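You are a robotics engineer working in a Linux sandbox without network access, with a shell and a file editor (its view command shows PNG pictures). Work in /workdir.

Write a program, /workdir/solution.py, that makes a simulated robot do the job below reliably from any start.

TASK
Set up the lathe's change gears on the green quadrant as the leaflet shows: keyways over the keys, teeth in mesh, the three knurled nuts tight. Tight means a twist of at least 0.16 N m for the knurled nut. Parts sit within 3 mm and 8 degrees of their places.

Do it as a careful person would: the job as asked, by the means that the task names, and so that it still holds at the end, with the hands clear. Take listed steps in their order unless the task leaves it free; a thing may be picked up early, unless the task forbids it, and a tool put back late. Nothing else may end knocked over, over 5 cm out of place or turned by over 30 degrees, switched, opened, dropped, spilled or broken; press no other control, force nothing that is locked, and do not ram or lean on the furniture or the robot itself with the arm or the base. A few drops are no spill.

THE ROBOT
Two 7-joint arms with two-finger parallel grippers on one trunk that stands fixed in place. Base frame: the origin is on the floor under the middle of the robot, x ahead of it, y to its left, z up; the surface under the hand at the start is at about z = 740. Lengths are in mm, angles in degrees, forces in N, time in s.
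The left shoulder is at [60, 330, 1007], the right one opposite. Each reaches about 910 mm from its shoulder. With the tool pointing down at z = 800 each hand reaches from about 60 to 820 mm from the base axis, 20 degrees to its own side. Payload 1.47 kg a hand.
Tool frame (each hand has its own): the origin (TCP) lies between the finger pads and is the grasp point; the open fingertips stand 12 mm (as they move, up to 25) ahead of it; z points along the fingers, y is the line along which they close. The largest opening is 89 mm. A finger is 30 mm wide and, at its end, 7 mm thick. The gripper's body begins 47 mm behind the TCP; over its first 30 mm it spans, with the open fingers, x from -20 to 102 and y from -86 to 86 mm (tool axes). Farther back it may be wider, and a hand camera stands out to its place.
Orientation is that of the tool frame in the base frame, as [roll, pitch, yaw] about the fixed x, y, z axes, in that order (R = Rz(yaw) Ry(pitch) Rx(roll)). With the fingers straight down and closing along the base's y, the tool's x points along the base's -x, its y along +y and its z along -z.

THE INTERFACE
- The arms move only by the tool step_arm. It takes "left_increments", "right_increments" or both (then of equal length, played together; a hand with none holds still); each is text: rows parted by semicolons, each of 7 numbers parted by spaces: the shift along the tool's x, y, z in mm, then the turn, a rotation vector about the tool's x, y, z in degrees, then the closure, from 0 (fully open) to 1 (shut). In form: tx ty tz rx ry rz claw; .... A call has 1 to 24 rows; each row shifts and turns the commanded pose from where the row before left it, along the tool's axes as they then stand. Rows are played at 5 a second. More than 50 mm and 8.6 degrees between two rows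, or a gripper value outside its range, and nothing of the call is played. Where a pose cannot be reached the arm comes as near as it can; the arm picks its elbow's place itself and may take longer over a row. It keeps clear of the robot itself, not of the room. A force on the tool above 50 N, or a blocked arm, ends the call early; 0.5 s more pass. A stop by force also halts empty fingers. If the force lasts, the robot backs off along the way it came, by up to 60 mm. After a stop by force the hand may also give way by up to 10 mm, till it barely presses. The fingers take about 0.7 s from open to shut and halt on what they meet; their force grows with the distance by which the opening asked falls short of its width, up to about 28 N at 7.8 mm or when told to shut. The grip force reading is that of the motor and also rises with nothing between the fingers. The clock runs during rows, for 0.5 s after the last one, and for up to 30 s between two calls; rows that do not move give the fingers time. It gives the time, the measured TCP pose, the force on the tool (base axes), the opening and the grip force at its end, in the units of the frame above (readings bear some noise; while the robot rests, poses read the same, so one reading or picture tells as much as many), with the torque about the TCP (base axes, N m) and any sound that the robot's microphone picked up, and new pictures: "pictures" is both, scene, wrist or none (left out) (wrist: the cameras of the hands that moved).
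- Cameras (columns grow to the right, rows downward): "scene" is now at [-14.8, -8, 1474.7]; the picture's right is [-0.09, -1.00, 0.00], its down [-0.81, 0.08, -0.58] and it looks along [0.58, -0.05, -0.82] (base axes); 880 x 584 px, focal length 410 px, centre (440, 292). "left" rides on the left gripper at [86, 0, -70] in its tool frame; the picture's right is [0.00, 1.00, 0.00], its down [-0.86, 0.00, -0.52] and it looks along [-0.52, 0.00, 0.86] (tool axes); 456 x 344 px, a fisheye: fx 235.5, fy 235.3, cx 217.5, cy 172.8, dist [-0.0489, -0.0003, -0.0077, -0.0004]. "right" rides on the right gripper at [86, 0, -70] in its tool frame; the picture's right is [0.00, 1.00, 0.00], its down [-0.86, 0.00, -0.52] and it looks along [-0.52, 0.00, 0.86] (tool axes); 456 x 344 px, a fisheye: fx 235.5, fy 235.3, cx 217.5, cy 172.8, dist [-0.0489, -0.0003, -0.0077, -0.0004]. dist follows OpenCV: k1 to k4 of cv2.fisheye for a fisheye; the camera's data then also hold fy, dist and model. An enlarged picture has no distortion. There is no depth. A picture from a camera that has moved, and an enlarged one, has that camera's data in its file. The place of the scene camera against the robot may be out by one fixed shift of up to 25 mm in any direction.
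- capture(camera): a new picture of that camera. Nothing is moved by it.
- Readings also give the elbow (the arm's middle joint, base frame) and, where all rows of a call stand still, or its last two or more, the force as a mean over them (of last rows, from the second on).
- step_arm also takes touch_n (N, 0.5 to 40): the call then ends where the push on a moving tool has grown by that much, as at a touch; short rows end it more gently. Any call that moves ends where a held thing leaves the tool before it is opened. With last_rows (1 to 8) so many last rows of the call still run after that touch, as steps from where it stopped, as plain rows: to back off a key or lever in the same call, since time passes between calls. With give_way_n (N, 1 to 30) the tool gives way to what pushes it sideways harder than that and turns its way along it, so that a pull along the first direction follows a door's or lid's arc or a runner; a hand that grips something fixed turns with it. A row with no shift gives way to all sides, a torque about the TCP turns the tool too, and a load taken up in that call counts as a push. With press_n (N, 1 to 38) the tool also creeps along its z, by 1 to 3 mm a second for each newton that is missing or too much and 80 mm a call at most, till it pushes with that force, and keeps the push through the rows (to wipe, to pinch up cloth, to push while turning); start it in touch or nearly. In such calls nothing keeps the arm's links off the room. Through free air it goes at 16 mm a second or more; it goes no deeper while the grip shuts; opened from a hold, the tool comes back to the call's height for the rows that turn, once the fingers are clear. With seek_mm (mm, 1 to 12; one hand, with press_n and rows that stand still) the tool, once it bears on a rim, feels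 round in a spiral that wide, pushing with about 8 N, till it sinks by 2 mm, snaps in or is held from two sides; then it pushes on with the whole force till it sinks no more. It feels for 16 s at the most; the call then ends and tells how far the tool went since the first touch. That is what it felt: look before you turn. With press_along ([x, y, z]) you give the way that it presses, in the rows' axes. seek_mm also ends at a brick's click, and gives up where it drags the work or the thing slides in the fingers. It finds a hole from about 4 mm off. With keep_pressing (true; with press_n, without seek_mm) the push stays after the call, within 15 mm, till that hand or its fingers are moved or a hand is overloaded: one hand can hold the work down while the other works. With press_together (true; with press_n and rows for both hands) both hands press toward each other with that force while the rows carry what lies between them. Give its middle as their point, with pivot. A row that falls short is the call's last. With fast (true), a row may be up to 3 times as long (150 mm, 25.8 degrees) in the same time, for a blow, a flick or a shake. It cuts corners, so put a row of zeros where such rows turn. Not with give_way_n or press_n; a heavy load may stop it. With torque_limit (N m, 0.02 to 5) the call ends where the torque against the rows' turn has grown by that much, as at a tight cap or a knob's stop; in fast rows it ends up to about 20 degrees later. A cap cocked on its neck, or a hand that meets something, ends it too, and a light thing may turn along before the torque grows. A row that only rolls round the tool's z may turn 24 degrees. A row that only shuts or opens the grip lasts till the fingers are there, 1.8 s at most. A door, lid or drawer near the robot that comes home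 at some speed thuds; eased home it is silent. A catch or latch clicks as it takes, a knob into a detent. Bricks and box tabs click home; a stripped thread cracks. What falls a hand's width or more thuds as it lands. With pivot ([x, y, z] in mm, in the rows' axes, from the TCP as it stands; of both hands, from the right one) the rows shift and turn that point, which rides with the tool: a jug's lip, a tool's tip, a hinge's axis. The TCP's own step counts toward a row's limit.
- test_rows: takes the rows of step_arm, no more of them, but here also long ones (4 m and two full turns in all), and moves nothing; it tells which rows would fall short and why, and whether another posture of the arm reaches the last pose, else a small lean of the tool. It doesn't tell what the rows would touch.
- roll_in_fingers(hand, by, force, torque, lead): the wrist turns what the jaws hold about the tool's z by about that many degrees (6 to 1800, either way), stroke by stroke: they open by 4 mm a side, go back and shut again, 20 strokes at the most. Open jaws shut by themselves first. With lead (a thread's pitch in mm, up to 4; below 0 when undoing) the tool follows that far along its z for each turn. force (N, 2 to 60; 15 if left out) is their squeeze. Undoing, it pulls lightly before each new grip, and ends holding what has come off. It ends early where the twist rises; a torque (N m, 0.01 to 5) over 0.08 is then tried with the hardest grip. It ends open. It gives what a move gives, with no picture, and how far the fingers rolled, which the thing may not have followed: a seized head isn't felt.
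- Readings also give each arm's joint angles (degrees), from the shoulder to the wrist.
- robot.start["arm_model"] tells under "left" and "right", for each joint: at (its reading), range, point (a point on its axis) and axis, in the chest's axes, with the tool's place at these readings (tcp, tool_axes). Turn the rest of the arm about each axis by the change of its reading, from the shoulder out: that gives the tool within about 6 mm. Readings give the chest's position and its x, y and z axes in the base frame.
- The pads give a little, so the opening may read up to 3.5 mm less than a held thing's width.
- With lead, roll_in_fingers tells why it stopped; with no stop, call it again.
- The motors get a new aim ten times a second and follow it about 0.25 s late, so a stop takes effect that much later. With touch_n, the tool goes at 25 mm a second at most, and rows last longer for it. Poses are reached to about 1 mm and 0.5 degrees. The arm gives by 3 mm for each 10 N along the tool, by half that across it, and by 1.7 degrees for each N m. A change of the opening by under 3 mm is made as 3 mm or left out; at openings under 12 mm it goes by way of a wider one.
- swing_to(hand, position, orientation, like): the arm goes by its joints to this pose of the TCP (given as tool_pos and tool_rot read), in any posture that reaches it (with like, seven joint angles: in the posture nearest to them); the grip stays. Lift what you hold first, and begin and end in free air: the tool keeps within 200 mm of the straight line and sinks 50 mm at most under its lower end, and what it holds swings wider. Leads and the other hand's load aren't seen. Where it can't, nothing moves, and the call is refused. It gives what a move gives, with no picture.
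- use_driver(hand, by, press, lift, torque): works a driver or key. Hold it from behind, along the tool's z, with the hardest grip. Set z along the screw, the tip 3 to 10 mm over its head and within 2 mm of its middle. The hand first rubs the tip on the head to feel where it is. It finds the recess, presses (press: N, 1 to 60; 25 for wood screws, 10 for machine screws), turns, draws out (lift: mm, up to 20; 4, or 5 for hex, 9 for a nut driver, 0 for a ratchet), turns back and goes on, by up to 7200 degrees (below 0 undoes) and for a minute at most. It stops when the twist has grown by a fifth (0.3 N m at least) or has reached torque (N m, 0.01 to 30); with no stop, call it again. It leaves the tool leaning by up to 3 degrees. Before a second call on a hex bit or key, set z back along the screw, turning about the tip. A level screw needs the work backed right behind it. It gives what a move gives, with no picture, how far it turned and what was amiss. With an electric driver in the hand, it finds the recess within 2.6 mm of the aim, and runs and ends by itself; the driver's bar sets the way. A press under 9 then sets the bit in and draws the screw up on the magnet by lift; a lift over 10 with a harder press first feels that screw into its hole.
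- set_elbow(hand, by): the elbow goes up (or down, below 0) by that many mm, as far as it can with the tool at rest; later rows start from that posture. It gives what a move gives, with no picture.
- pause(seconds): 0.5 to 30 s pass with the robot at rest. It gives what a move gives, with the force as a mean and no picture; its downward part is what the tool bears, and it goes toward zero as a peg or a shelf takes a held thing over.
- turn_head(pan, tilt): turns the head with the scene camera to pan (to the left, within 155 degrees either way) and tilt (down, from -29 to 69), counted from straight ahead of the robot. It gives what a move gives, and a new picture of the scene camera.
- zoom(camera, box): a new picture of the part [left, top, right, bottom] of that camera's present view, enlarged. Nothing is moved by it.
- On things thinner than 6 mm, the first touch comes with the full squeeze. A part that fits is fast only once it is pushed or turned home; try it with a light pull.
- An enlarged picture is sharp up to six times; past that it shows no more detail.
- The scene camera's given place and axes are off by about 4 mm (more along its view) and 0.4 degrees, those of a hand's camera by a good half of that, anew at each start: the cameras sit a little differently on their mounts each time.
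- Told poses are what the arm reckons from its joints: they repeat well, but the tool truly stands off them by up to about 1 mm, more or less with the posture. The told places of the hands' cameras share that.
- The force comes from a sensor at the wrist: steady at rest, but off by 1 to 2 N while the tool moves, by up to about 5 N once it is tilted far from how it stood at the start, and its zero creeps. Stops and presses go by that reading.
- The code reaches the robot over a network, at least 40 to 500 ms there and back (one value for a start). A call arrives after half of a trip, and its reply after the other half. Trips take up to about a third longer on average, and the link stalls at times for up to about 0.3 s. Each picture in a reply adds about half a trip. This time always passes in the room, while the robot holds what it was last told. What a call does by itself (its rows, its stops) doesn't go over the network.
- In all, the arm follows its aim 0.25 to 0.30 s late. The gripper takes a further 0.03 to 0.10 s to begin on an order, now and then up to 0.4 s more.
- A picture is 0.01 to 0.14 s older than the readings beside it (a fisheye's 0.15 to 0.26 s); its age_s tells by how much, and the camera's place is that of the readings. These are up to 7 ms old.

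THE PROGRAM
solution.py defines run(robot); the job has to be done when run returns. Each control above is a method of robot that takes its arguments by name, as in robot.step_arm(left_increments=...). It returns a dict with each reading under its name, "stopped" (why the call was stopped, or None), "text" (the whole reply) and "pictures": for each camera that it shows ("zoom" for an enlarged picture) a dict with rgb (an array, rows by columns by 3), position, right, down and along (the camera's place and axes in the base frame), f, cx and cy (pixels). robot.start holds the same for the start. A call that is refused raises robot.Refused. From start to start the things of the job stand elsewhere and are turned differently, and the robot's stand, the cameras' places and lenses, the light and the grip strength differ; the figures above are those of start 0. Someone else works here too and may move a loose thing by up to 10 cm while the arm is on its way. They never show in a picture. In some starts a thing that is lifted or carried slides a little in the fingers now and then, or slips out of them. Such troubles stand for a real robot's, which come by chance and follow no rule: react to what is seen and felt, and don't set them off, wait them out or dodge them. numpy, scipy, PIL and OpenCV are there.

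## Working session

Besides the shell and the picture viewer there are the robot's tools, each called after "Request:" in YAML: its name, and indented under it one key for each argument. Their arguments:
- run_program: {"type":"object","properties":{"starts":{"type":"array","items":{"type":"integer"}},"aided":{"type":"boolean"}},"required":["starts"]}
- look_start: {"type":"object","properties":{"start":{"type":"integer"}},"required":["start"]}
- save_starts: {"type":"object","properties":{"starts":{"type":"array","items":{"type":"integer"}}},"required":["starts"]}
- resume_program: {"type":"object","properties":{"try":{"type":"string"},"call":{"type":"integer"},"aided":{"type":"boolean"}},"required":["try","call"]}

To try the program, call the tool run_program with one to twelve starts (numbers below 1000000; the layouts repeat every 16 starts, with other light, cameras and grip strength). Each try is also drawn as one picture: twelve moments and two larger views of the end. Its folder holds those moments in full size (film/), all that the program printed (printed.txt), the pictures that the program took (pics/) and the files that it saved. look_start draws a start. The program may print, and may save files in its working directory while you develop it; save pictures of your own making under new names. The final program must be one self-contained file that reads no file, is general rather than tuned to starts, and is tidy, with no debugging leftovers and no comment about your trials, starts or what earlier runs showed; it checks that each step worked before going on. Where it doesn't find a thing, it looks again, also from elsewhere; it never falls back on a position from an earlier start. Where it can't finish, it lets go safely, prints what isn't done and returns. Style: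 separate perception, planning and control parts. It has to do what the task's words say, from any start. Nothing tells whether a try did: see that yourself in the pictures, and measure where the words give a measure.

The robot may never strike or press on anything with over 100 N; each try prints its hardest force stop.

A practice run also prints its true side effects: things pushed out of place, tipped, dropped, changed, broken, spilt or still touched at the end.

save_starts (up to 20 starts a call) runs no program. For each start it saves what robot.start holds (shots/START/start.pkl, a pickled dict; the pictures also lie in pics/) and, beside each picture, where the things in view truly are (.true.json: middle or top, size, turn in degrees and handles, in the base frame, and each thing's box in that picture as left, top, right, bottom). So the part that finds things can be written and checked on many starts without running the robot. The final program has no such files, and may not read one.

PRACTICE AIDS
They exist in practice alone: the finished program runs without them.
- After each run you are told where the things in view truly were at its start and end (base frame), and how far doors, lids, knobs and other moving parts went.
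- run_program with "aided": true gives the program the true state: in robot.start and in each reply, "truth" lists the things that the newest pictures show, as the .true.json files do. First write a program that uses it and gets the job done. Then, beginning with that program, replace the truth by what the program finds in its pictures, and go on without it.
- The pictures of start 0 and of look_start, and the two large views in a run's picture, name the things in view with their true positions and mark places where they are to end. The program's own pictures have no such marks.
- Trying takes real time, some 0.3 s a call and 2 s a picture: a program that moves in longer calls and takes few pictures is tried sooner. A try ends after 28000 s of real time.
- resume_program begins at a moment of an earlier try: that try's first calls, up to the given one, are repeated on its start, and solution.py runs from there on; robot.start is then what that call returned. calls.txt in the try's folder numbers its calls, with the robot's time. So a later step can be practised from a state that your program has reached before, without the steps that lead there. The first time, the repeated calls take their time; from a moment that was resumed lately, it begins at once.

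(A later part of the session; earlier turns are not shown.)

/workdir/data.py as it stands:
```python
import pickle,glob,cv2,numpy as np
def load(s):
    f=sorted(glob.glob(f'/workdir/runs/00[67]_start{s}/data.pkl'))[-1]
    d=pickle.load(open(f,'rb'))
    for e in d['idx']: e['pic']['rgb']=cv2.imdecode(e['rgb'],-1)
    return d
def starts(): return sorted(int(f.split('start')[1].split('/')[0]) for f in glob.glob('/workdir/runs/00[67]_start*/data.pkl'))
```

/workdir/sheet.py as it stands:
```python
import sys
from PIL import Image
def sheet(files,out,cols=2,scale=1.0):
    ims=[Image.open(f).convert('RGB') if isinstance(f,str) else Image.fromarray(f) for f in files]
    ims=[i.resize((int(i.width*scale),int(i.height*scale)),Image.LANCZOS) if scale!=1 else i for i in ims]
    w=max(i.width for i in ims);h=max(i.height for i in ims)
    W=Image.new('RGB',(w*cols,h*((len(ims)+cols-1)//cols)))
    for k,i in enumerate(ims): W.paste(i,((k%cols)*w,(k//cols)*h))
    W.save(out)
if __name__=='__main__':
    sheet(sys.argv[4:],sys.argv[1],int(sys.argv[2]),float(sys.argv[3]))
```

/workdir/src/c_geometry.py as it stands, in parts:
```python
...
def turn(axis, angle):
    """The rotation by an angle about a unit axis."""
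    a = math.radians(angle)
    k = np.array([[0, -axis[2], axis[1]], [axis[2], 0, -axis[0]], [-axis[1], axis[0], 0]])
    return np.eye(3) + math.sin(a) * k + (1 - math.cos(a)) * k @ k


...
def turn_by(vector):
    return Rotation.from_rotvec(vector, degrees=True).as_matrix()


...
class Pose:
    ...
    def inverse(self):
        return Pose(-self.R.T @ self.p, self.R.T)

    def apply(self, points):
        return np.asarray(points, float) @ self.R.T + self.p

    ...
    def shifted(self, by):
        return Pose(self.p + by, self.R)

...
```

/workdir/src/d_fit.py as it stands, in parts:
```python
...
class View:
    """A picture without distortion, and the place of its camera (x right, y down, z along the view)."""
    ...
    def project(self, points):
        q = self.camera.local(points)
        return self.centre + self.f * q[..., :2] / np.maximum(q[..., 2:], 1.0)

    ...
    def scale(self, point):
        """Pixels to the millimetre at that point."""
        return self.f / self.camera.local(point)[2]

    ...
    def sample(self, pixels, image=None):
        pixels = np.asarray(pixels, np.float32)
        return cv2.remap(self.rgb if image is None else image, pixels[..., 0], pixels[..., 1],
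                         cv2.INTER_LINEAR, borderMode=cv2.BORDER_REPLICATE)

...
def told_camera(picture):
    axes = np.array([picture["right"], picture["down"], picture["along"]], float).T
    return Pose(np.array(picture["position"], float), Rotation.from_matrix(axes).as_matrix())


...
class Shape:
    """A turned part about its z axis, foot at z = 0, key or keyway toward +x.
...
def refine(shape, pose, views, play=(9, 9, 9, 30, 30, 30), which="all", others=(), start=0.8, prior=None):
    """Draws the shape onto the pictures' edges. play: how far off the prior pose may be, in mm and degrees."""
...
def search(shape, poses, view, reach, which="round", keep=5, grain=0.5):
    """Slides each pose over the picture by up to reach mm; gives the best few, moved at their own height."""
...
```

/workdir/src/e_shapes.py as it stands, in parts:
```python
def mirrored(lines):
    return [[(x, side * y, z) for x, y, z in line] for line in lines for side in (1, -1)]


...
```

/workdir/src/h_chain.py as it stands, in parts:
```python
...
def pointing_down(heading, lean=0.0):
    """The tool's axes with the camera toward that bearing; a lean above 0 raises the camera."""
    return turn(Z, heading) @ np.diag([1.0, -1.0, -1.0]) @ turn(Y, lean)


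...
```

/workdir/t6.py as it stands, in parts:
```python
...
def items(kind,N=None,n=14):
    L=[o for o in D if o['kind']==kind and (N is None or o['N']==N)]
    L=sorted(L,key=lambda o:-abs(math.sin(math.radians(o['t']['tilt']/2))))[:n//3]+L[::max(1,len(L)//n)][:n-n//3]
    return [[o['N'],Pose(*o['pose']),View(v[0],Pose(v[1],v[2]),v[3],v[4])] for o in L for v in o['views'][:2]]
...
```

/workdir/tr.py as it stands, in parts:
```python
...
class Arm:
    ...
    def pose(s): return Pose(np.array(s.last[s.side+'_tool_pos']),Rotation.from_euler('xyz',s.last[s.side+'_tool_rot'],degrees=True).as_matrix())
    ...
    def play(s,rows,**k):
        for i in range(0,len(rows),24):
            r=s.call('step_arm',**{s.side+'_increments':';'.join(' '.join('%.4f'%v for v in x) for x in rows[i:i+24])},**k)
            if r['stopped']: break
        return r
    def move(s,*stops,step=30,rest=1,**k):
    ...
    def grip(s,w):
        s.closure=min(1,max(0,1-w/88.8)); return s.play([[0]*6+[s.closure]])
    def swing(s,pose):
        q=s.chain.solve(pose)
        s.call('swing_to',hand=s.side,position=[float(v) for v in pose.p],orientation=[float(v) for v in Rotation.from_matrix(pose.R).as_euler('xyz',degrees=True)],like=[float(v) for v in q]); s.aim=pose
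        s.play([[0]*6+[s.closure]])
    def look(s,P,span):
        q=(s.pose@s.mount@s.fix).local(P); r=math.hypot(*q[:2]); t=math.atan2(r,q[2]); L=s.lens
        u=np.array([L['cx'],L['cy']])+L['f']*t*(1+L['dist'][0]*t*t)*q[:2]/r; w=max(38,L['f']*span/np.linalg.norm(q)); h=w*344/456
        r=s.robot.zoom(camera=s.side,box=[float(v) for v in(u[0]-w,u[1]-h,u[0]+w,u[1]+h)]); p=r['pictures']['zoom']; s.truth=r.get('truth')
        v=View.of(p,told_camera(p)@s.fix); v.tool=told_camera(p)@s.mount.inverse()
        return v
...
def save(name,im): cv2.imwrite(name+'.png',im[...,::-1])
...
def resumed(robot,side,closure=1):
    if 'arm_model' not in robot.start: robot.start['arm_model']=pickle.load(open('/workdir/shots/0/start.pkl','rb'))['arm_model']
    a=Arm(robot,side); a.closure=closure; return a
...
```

View /workdir/my/a.png

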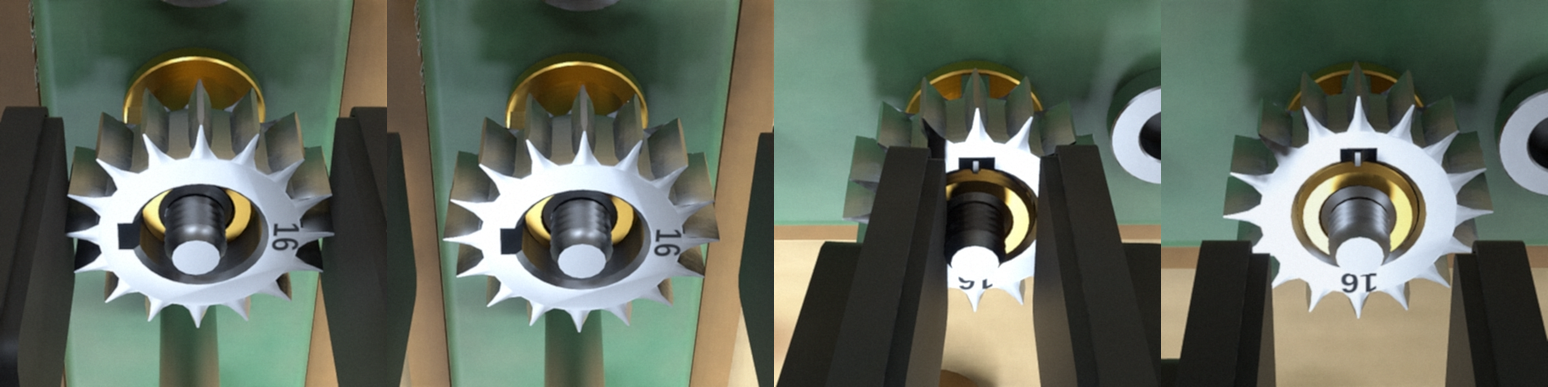

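```bash
cd /workdir; cat > solution.py <<'E'
import sys; exec(open('/workdir/tr.py').read())
def run(robot):
    sys.stdout=open('log.txt','w',buffering=1)
    a=resumed(robot,'right'); a.aim=Pose(np.array([540.29,23.34,838.24]),pointing_down(90)); a.fix=Pose(np.array([-1.51,.16,3.03]),turn_by([-.17,0,0]))
    def pr(off,tag=''):
        l=a.last; print(tag,l['time'],'foot %.1f'%(a.pose.p[2]-off),l['right_tool_pos'][:2],l['right_tool_rot'],l['right_wrist_force'],l['right_moment'],l['right_grip_width'],l['stopped'],{k:v for k,v in l.items() if not k.startswith(('left','right','chest','text','truth','time','stopped','head','pict'))})
    def tr(n):
        v=a.look(np.array([540,23,785]),26); save(n,v.rgb); print([(u['centre'],u['yaw'],u['tilt']) for u in a.truth if abs(u['centre'][0]-540)<5 and abs(u['centre'][1]-23)<5])
    a.move(a.aim.shifted([-.9,0,-18]),step=6,rest=2)
    a.move(a.aim.shifted(-Z*8),step=2,touch_n=3); pr(26.24,'touch')
    for f in (6,9,11):
        a.play([[0]*6+[1]]*12,press_n=f,give_way_n=1); pr(26.24,f)
    a.play([[0]*6+[1]]*3); pr(26.24,'still'); a.aim=a.pose
    tr('x1'); a.grip(46); pr(26.24,'open'); a.move(Pose(np.array([540,23.3,835]),a.aim.R)); a.grip(22); a.swing(Pose(np.array([540,23.3,835]),pointing_down(170)))
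    a.move(a.aim.shifted(-Z*30),step=3,touch_n=3); pr(34.9,'touch')
    for f in (10,15,20,25,30,35,38):
        a.play([[0]*6+[a.closure]]*12,press_n=f,give_way_n=1); pr(34.9,f)
    a.play([[0]*6+[a.closure]]*3); pr(34.9,'still'); a.aim=a.pose
    tr('x3'); a.move(a.aim.shifted(Z*50)); pr(34.9,'up'); print(a.aim.p); tr('x4')
E
```

```text
(no output)
```

Request:
resume_program:
  try: "009_start0"
  call: 111
  aided: true

```text
start 0: the program ran to its end; ended at 227 s after 24 calls; force stops 0; side effects: cg bush is still touched; picture: runs/013_start0/film.png
truly, at the start (base frame, mm): keyed bush middle [438.0, 228.0, 752.0], turned 135.0 degrees; keyed bush middle [452.0, 145.0, 752.0], turned -102.0 degrees; keyed bush middle [432.0, -101.0, 752.0], turned 70.0 degrees; small steel gear middle [610.0, -145.0, 766.0], turned -90.0 degrees; large iron gear middle [605.0, 185.0, 766.0], turned -90.0 degrees; white nylon gear middle [610.0, 95.0, 766.0], turned -90.0 degrees; blue nylon gear middle [605.0, -225.0, 766.0], turned -90.0 degrees; spacer collar middle [627.0, 15.0, 766.0], turned -90.0 degrees; spacer collar middle [627.0, -55.0, 766.0], turned -90.0 degrees; knurled nut middle [474.0, -218.0, 761.0], turned -35.0 degrees; knurled nut middle [633.0, -98.0, 761.0], turned 9.0 degrees; knurled nut middle [554.0, -288.0, 747.0], turned -103.0 degrees; orange t-shirt middle [534.0, -422.0, 777.0], its own corners (two of the hem, then the upper outer ends) [[462.0, -421.0, 741.0], [533.0, -408.0, 742.0], [586.0, -511.0, 741.0], [485.0, -348.0, 742.0]], the middle of its top edge [623.0, -433.0, 745.0], 18% lying open; gear quadrant middle [540.0, -20.0, 777.0], turned -90.0 degrees; change gears kit board middle [565.0, -20.0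, 752.0], turned -90.0 degrees; gear train leaflet middle [792.0, -15.0, 873.0], turned -93.0 degrees
truly, at the end (base frame, mm): keyed bush middle [540.0, 22.0, 791.0], turned -34.0 degrees; keyed bush middle [413.0, 183.0, 752.0], turned -99.0 degrees; keyed bush middle [540.0, -65.0, 780.0], turned -90.0 degrees; small steel gear middle [540.0, 23.0, 787.0], turned -34.0 degrees; large iron gear middle [605.0, 185.0, 766.0], turned -90.0 degrees; white nylon gear middle [610.0, 95.0, 766.0], turned -90.0 degrees; blue nylon gear middle [605.0, -225.0, 766.0], turned -90.0 degrees; spacer collar middle [627.0, 15.0, 766.0], turned -90.0 degrees; spacer collar middle [627.0, -55.0, 766.0], turned -90.0 degrees; knurled nut middle [474.0, -218.0, 761.0], turned -35.0 degrees; knurled nut middle [633.0, -98.0, 761.0], turned 9.0 degrees; knurled nut middle [554.0, -288.0, 747.0], turned -103.0 degrees; gear quadrant middle [540.0, -21.0, 777.0], turned -90.0 degrees; change gears kit board middle [565.0, -20.0, 752.0], turned -90.0 degrees; gear train leaflet middle [792.0, -15.0, 873.0], turned -93.0 degrees; orange t-shirt middle [534.0, -422.0, 777.0], its own corners (two of the hem, then the upper outer ends) [[462.0, -421.0, 741.0], [533.0, -408.0, 742.0], [586.0, -511.0, 741.0], [485.0, -348.0, 742.0]], the middle of its top edge [623.0, -433.0, 745.0], 18% lying open
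```

```bash
cd /workdir/runs/013_start0; cut -c1-240 log.txt | sed 's/(right hand): the force on the tool changed.*//'; python ../../sheet.py ../../my/a.png 3 0.85 x1.png x3.png x4.png
```

```text
   STOP stopped in row 5 
touch 178.7 foot 787.9 [539.7, 23.5] [179.7, 0.0, 90.6] [0.3, 0.0, 0.1] [0.04, 0.01, 0.0] 36.0 stopped in row 5 
6 181.9 foot 787.8 [540.0, 23.6] [179.5, -0.1, 90.6] [0.2, 0.0, 5.5] [-0.03, 0.1, 0.0] 36.0 None {}
9 185.2 foot 787.8 [540.0, 23.6] [179.5, 0.0, 90.6] [0.1, 0.1, 8.9] [0.01, 0.02, 0.0] 36.0 None {}
11 188.5 foot 787.7 [540.0, 23.7] [179.5, 0.0, 90.6] [-0.6, -0.4, 10.4] [-0.01, 0.04, -0.01] 36.0 None {}
still 190.0 foot 787.7 [540.0, 23.7] [179.5, 0.0, 90.6] [-0.1, -0.5, 10.4] [0.01, 0.1, 0.0] 36.0 None {}
[([540.0, 23.0, 780.0], -90.0, 0), ([540.0, 23.0, 793.0], -89.0, 0)]
open 192.5 foot 787.7 [539.7, 23.4] [179.5, 0.0, 90.6] [0.5, -0.1, -0.1] [0.01, 0.08, 0.0] 45.9 None {}
   STOP stopped in row 6 
touch 200.5 foot 787.9 [540.4, 23.6] [-179.9, -0.1, 170.0] [0.4, -0.2, 0.4] [0.0, 0.09, 0.0] 22.0 stopped in row 6 
10 203.7 foot 787.5 [540.9, 23.8] [179.8, 0.3, 170.0] [-0.6, -0.4, 10.0] [-0.03, 0.09, -0.01] 22.0 None {}
15 206.9 foot 786.2 [541.3, 24.1] [179.5, 0.2, 170.0] [0.6, -0.8, 14.7] [0.0, 0.09, 0.0] 22.3 None {}
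20 210.1 foot 783.9 [541.3, 24.3] [179.7, 0.2, 170.0] [0.2, -0.8, 20.0] [0.0, 0.13, 0.0] 22.9 None {}
25 213.3 foot 771.0 [541.2, 23.9] [179.6, 0.2, 170.0] [-0.4, -0.4, 21.6] [0.01, 0.15, 0.0] 22.9 None {}
30 216.6 foot 771.0 [541.2, 23.3] [-179.9, 0.2, 170.0] [0.3, -0.5, 30.4] [0.0, 0.11, -0.03] 19.5 None {}
35 219.7 foot 771.0 [541.1, 22.9] [179.9, 0.1, 170.0] [1.2, 0.2, 35.5] [0.14, 0.06, -0.01] 20.1 None {}
38 223.0 foot 771.0 [541.1, 22.9] [179.9, 0.2, 170.0] [1.2, -0.3, 38.2] [0.05, 0.06, 0.01] 20.1 None {}
still 224.4 foot 771.0 [541.0, 22.9] [179.9, 0.2, 170.0] [1.5, -0.6, 38.2] [0.11, 0.1, 0.01] 20.1 None {}
[([540.0, 23.0, 780.0], -90.0, 0), ([540.0, 24.0, 776.0], -89.0, 0)]
   STOP stopped in row 3 (right hand): the held thing left the tool; the commanded pose is now the measured one
up 226.4 foot 790.3 [531.3, 19.7] [-179.1, -1.3, 170.3] [1.4, 1.7, -0.7] [0.04, 0.06, 0.0] 23.6 stopped in row 3 (right hand): the held thing left the tool; the commanded pose is now the measured one {}
[531.3  19.7 825.2]
[([540.0, 22.0, 791.0], -34.0, 3), ([540.0, 23.0, 787.0], -34.0, 3)]
```

View /workdir/my/a.png

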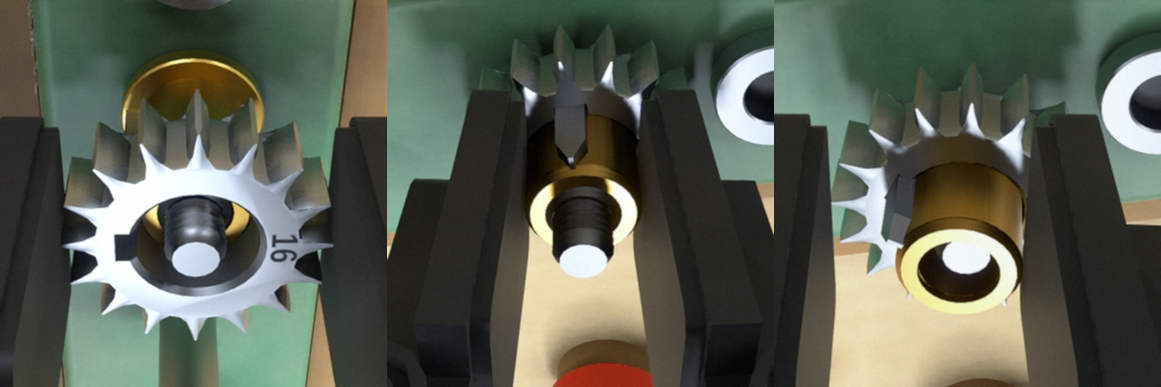

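```bash
cd /workdir; cat > mos.py <<'E'
exec(open('/workdir/tr.py').read())
from data import *
def mosaic(d,k=4.5):
    sc=[e for e in d['idx'] if e['tag']=='scene'][0]['pic']; T=[e['pic'] for e in d['idx'] if e['tag']=='tile']
    f=sc['f']*k; c=np.array([sc['cx'],sc['cy']])*k; size=(int(880*k),int(584*k)); out=cv2.resize(sc['rgb'],size,interpolation=cv2.INTER_CUBIC)
    for t in T:
        s=f/t['f']; M=np.array([[s,0,c[0]-.5-s*(t['cx']-.5)],[0,s,c[1]-.5-s*(t['cy']-.5)]])
        cv2.warpAffine(t['rgb'],M,size,out,cv2.INTER_LINEAR,cv2.BORDER_TRANSPARENT)
    return View(out,told_camera(sc),f,c-.5),View.of(sc),[round(t['f']/sc['f'],1) for t in T]
if __name__=='__main__':
    from sheet import sheet
    ims=[]
    for s in (18,24,28,29):
        d=load(s); v,w,ks=mosaic(d); print(ks)
        xx,yy=np.meshgrid(np.arange(950,150,-1.),np.arange(480,-620,-1.),indexing='ij')
        ims.append(v.sample(v.project(np.stack([xx,yy,0*xx+750],-1))))
    sheet(ims,'my/a.png',2,0.7)
E
python mos.py
```

```text
[6.5, 6.3, 6.2, 7.7, 8.3, 8.1]
[6.7, 6.9, 6.8, 7.9, 8.8, 8.8]
[6.0, 6.1, 6.0, 7.0, 7.7, 7.6]
[6.3, 6.3, 6.2, 7.4, 7.9, 7.7]
```

View /workdir/my/a.png

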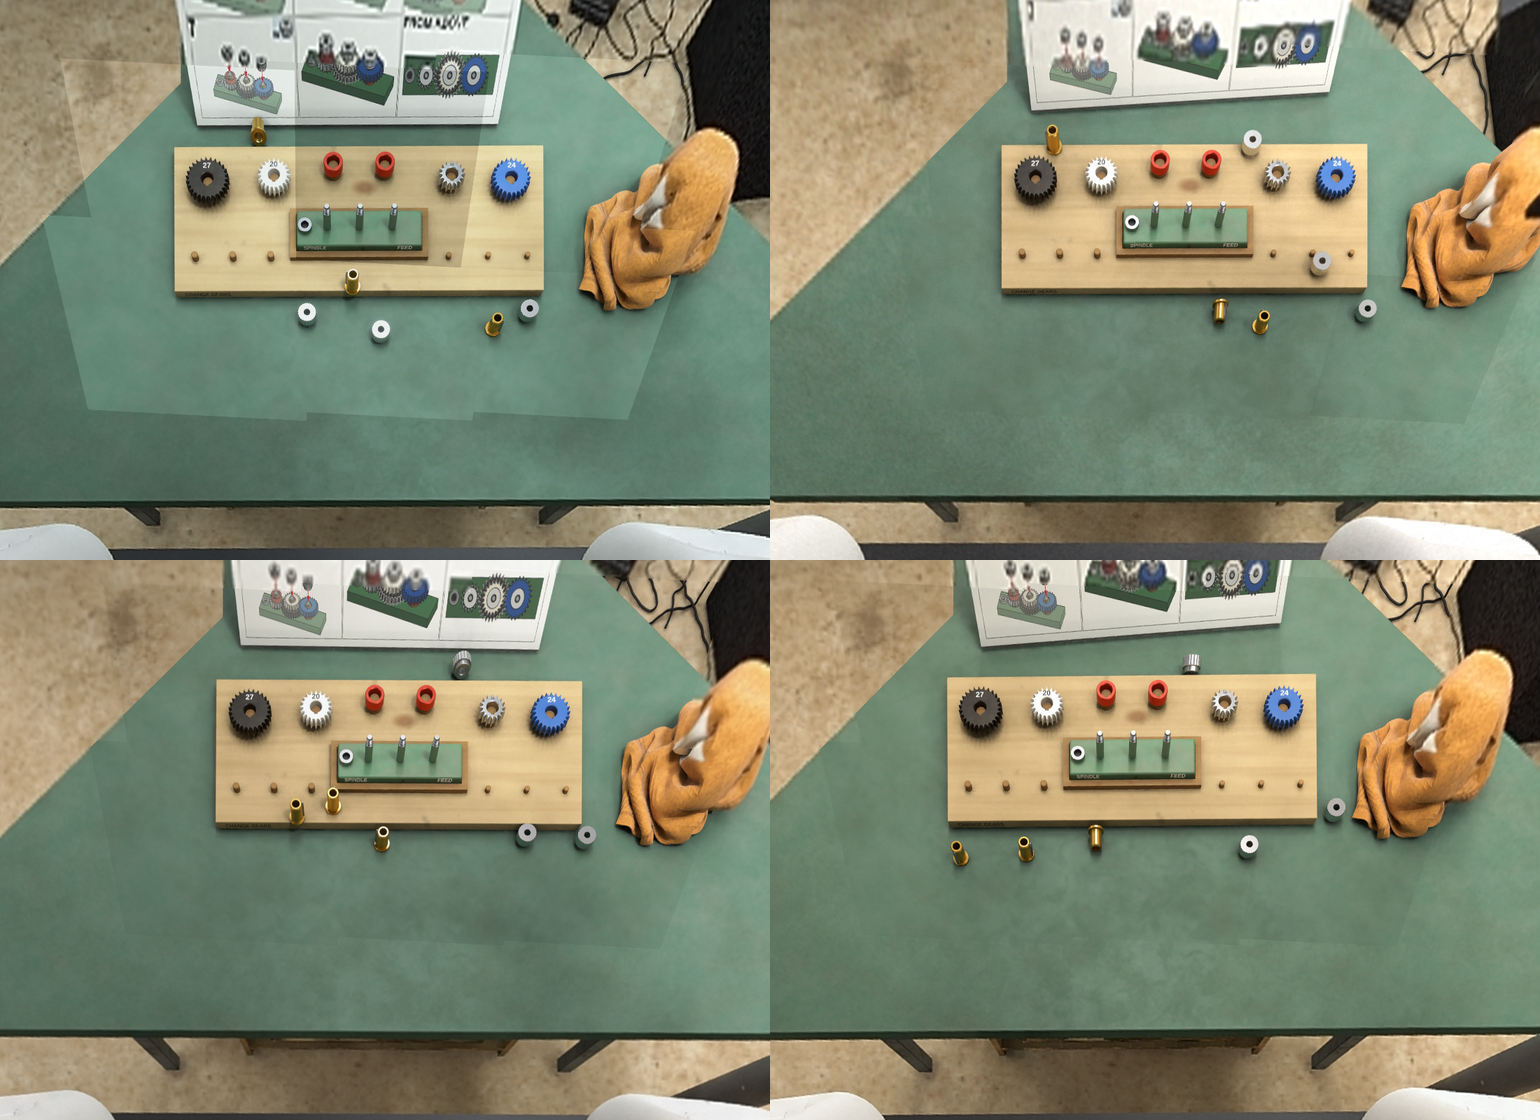

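```bash
cd /workdir; cat > t7.py <<'E'
from mos import *
from sheet import sheet
BOARD=Shape([(1,0,-1,0)],[],mirrored([[(100,255,0),(-100,255,0)],[(100,0,0),(100,255,0)],[(-100,0,0),(-100,255,0)]]))
acc=[];cols=[]
for s in starts():
    d=load(s); v,w,ks=mosaic(d); q=np.array([t for t in d['truth'] if t['name']=='gear quadrant'][0]['centre'])
    p=Pose(np.array([q[0]+25,q[1],754]),turn(Z,180)); p=search(BOARD,[p],v,40,'all',1,1.5)[0]
    for st in (6,3,1): f=refine(BOARD,p,[v],(30,30,30,.3,.3,3),start=st); p=f.pose
    print(s,p.p-[q[0]+25,q[1],754],'%.2f q %.2f'%(p.heading%360,f.quality))
    xx,yy=np.meshgrid(np.arange(-110,110,1/3),np.arange(-270,270,1/3),indexing='ij')
    acc.append([v.sample(v.project(p.apply(np.stack([xx,yy,0*xx+z],-1)))) for z in (7,11)])
m=np.median(np.array(acc),0).astype(np.uint8)
im=m[0].copy()
for x in range(-100,101,20): cv2.line(im,(0,(x+110)*3),(8,(x+110)*3),(255,0,0)); cv2.putText(im,str(x),(10,(x+110)*3+4),0,.4,(255,0,0))
for y in range(-260,261,20): cv2.line(im,((y+270)*3,0),((y+270)*3,8),(255,0,0)); cv2.putText(im,str(y),((y+270)*3-12,22),0,.4,(255,0,0))
save('my/a',im)
E
python t7.py
```

```text
18 [  1.99 -11.33  20.02] 180.15 q 0.96
19 [ -8.32 -10.16  17.02] 179.76 q 0.98
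23 [ 9.53  3.61 20.78] 179.77 q 0.97
24 [11.23 11.23 13.23] 179.98 q 0.94
25 [10.52 -2.47 10.6 ] 179.70 q 0.77
26 [ -5.2  -12.83  12.95] 179.49 q 0.75
28 [ -5.04 -17.42  13.74] 179.69 q 0.96
29 [ -5.17 -15.31  19.79] 180.33 q 0.98
30 [11.26  9.03 11.11] 179.59 q 0.95
31 [ 27.64 -22.67   3.03] 180.34 q 0.71
```

View /workdir/my/a.png

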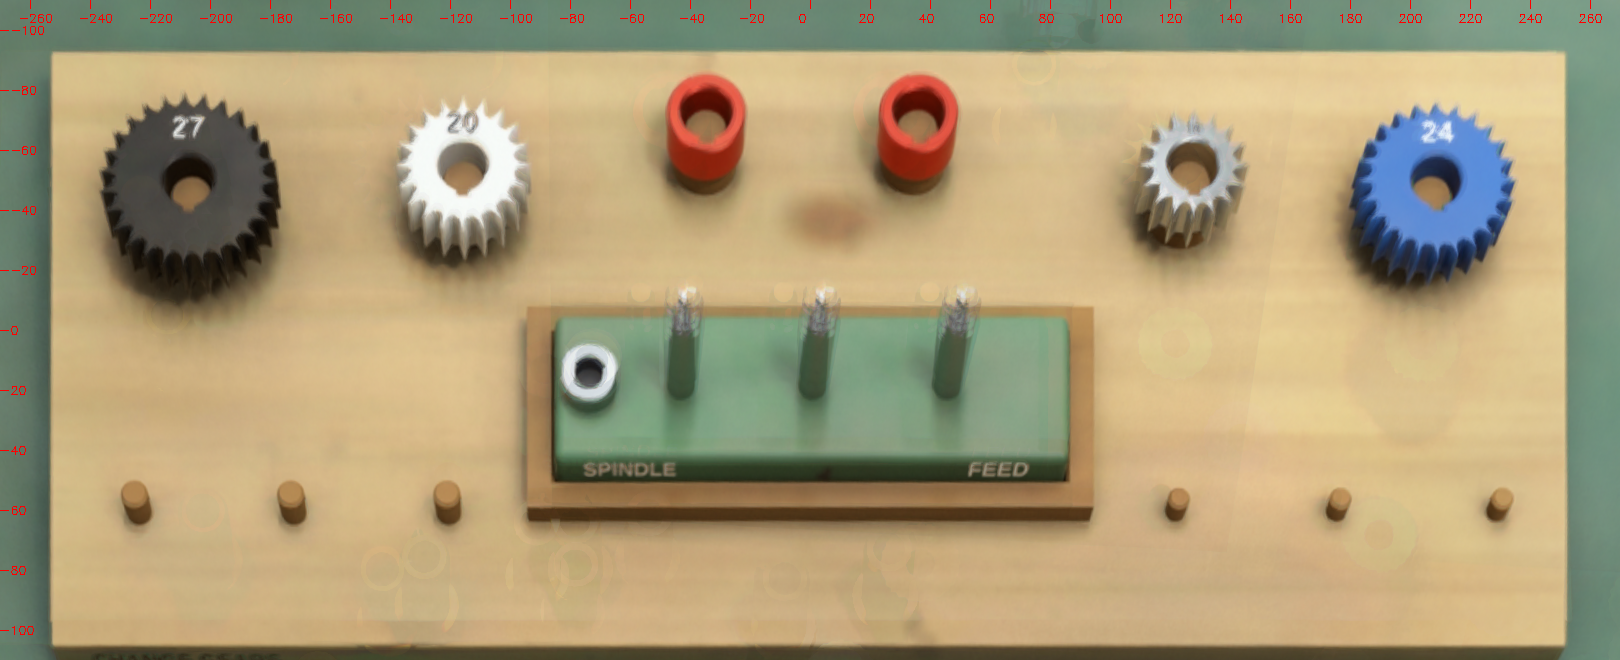

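```bash
cd /workdir; cat > t8.py <<'E'
from mos import *
from sheet import sheet
BOARD=Shape([(1,0,-1,0)],[],mirrored([[(100,255,0),(-100,255,0)],[(100,0,0),(100,255,0)],[(-100,0,0),(-100,255,0)],[(100,0,-14),(100,255,-14)]]))
S={};ims=[]
for s in starts():
    d=load(s); v,w,ks=mosaic(d); q=np.array([t for t in d['truth'] if t['name']=='gear quadrant'][0]['centre'])
    p0=Pose(np.array([q[0]+25,q[1],754]),turn(Z,180)); p=search(BOARD,[p0],v,40,'all',1,1.5)[0]
    for st in (6,3,1): f=refine(BOARD,p,[v],(30,30,30,.3,.3,3),start=st); p=f.pose
    v.camera=p0@p.inverse()@v.camera
    def col(P,r):
        a=np.random.rand(20,30,2)*2-1; return v.sample(v.project(P+np.dstack([a*r,0*a[...,0]]))).reshape(-1,3).astype(float)
    wood=np.median(col(p0.p+[-70,0,0],np.array([20,200])),0); print(s,(p.p-p0.p).round(),'q %.2f'%f.quality,'wood',wood,'table',np.median(col(p0.p+[-200,0,0],50),0),'leaf',np.percentile(col(p0.p+[170,0,10],np.array([10,100])),70,0))
    for t in d['truth']:
        if t['name'].split()[-1] in('bush','nut','gear','collar'):
            u=v.project(np.array(t['centre'])).astype(int); h=int(v.scale(np.array(t['centre']))*20)
            c=cv2.resize(v.rgb[u[1]-h:u[1]+h,u[0]-h:u[0]+h],(84,84))
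            S.setdefault(t['name'],[]).append(np.clip(c/wood*[200,168,118],0,255).astype(np.uint8))
L=S['keyed bush'][:30]+S['knurled nut'][:30]+S['small steel gear'][:10]+S['white nylon gear'][:5]+S['large iron gear'][:5]+S['blue nylon gear'][:5]+S['spacer collar'][:5]
sheet(L,'my/a.png',15,1.2)
E
python t8.py
```

```text
18 [  2. -11.  20.] q 0.84 wood [213. 194. 147.] table [110. 143. 127.] leaf [187.2 192.5 186.9]
19 [ -9. -10.  17.] q 0.79 wood [229. 194. 145.] table [117. 143. 124.] leaf [250. 243. 237.]
23 [ 9.  4. 21.] q 0.76 wood [176. 156. 111.] table [ 90. 116.  98.] leaf [203. 206. 194.]
24 [11. 11. 13.] q 0.80 wood [204. 175. 128.] table [103. 127. 108.] leaf [238. 236. 226.]
25 [15. -3. 10.] q 0.78 wood [174.  150.5 114. ] table [ 86. 109.  98.] leaf [219. 220. 221.]
26 [ -1. -13.  13.] q 0.74 wood [183. 171. 133.] table [ 96. 131. 119.] leaf [210. 225. 227.]
28 [ -5. -17.  14.] q 0.85 wood [200.5 172.  126. ] table [ 98. 122. 104.] leaf [227. 226. 218.]
29 [ -5. -15.  20.] q 0.88 wood [210. 179. 129.] table [107. 129. 107.] leaf [217. 215. 203.]
30 [11.  9. 11.] q 0.79 wood [204. 166. 111.] table [101. 119.  93.] leaf [255. 247. 224.]
31 [27. -2.  4.] q 0.64 wood [198. 169. 127.] table [100. 123. 107.] leaf [213. 212. 207.]
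```

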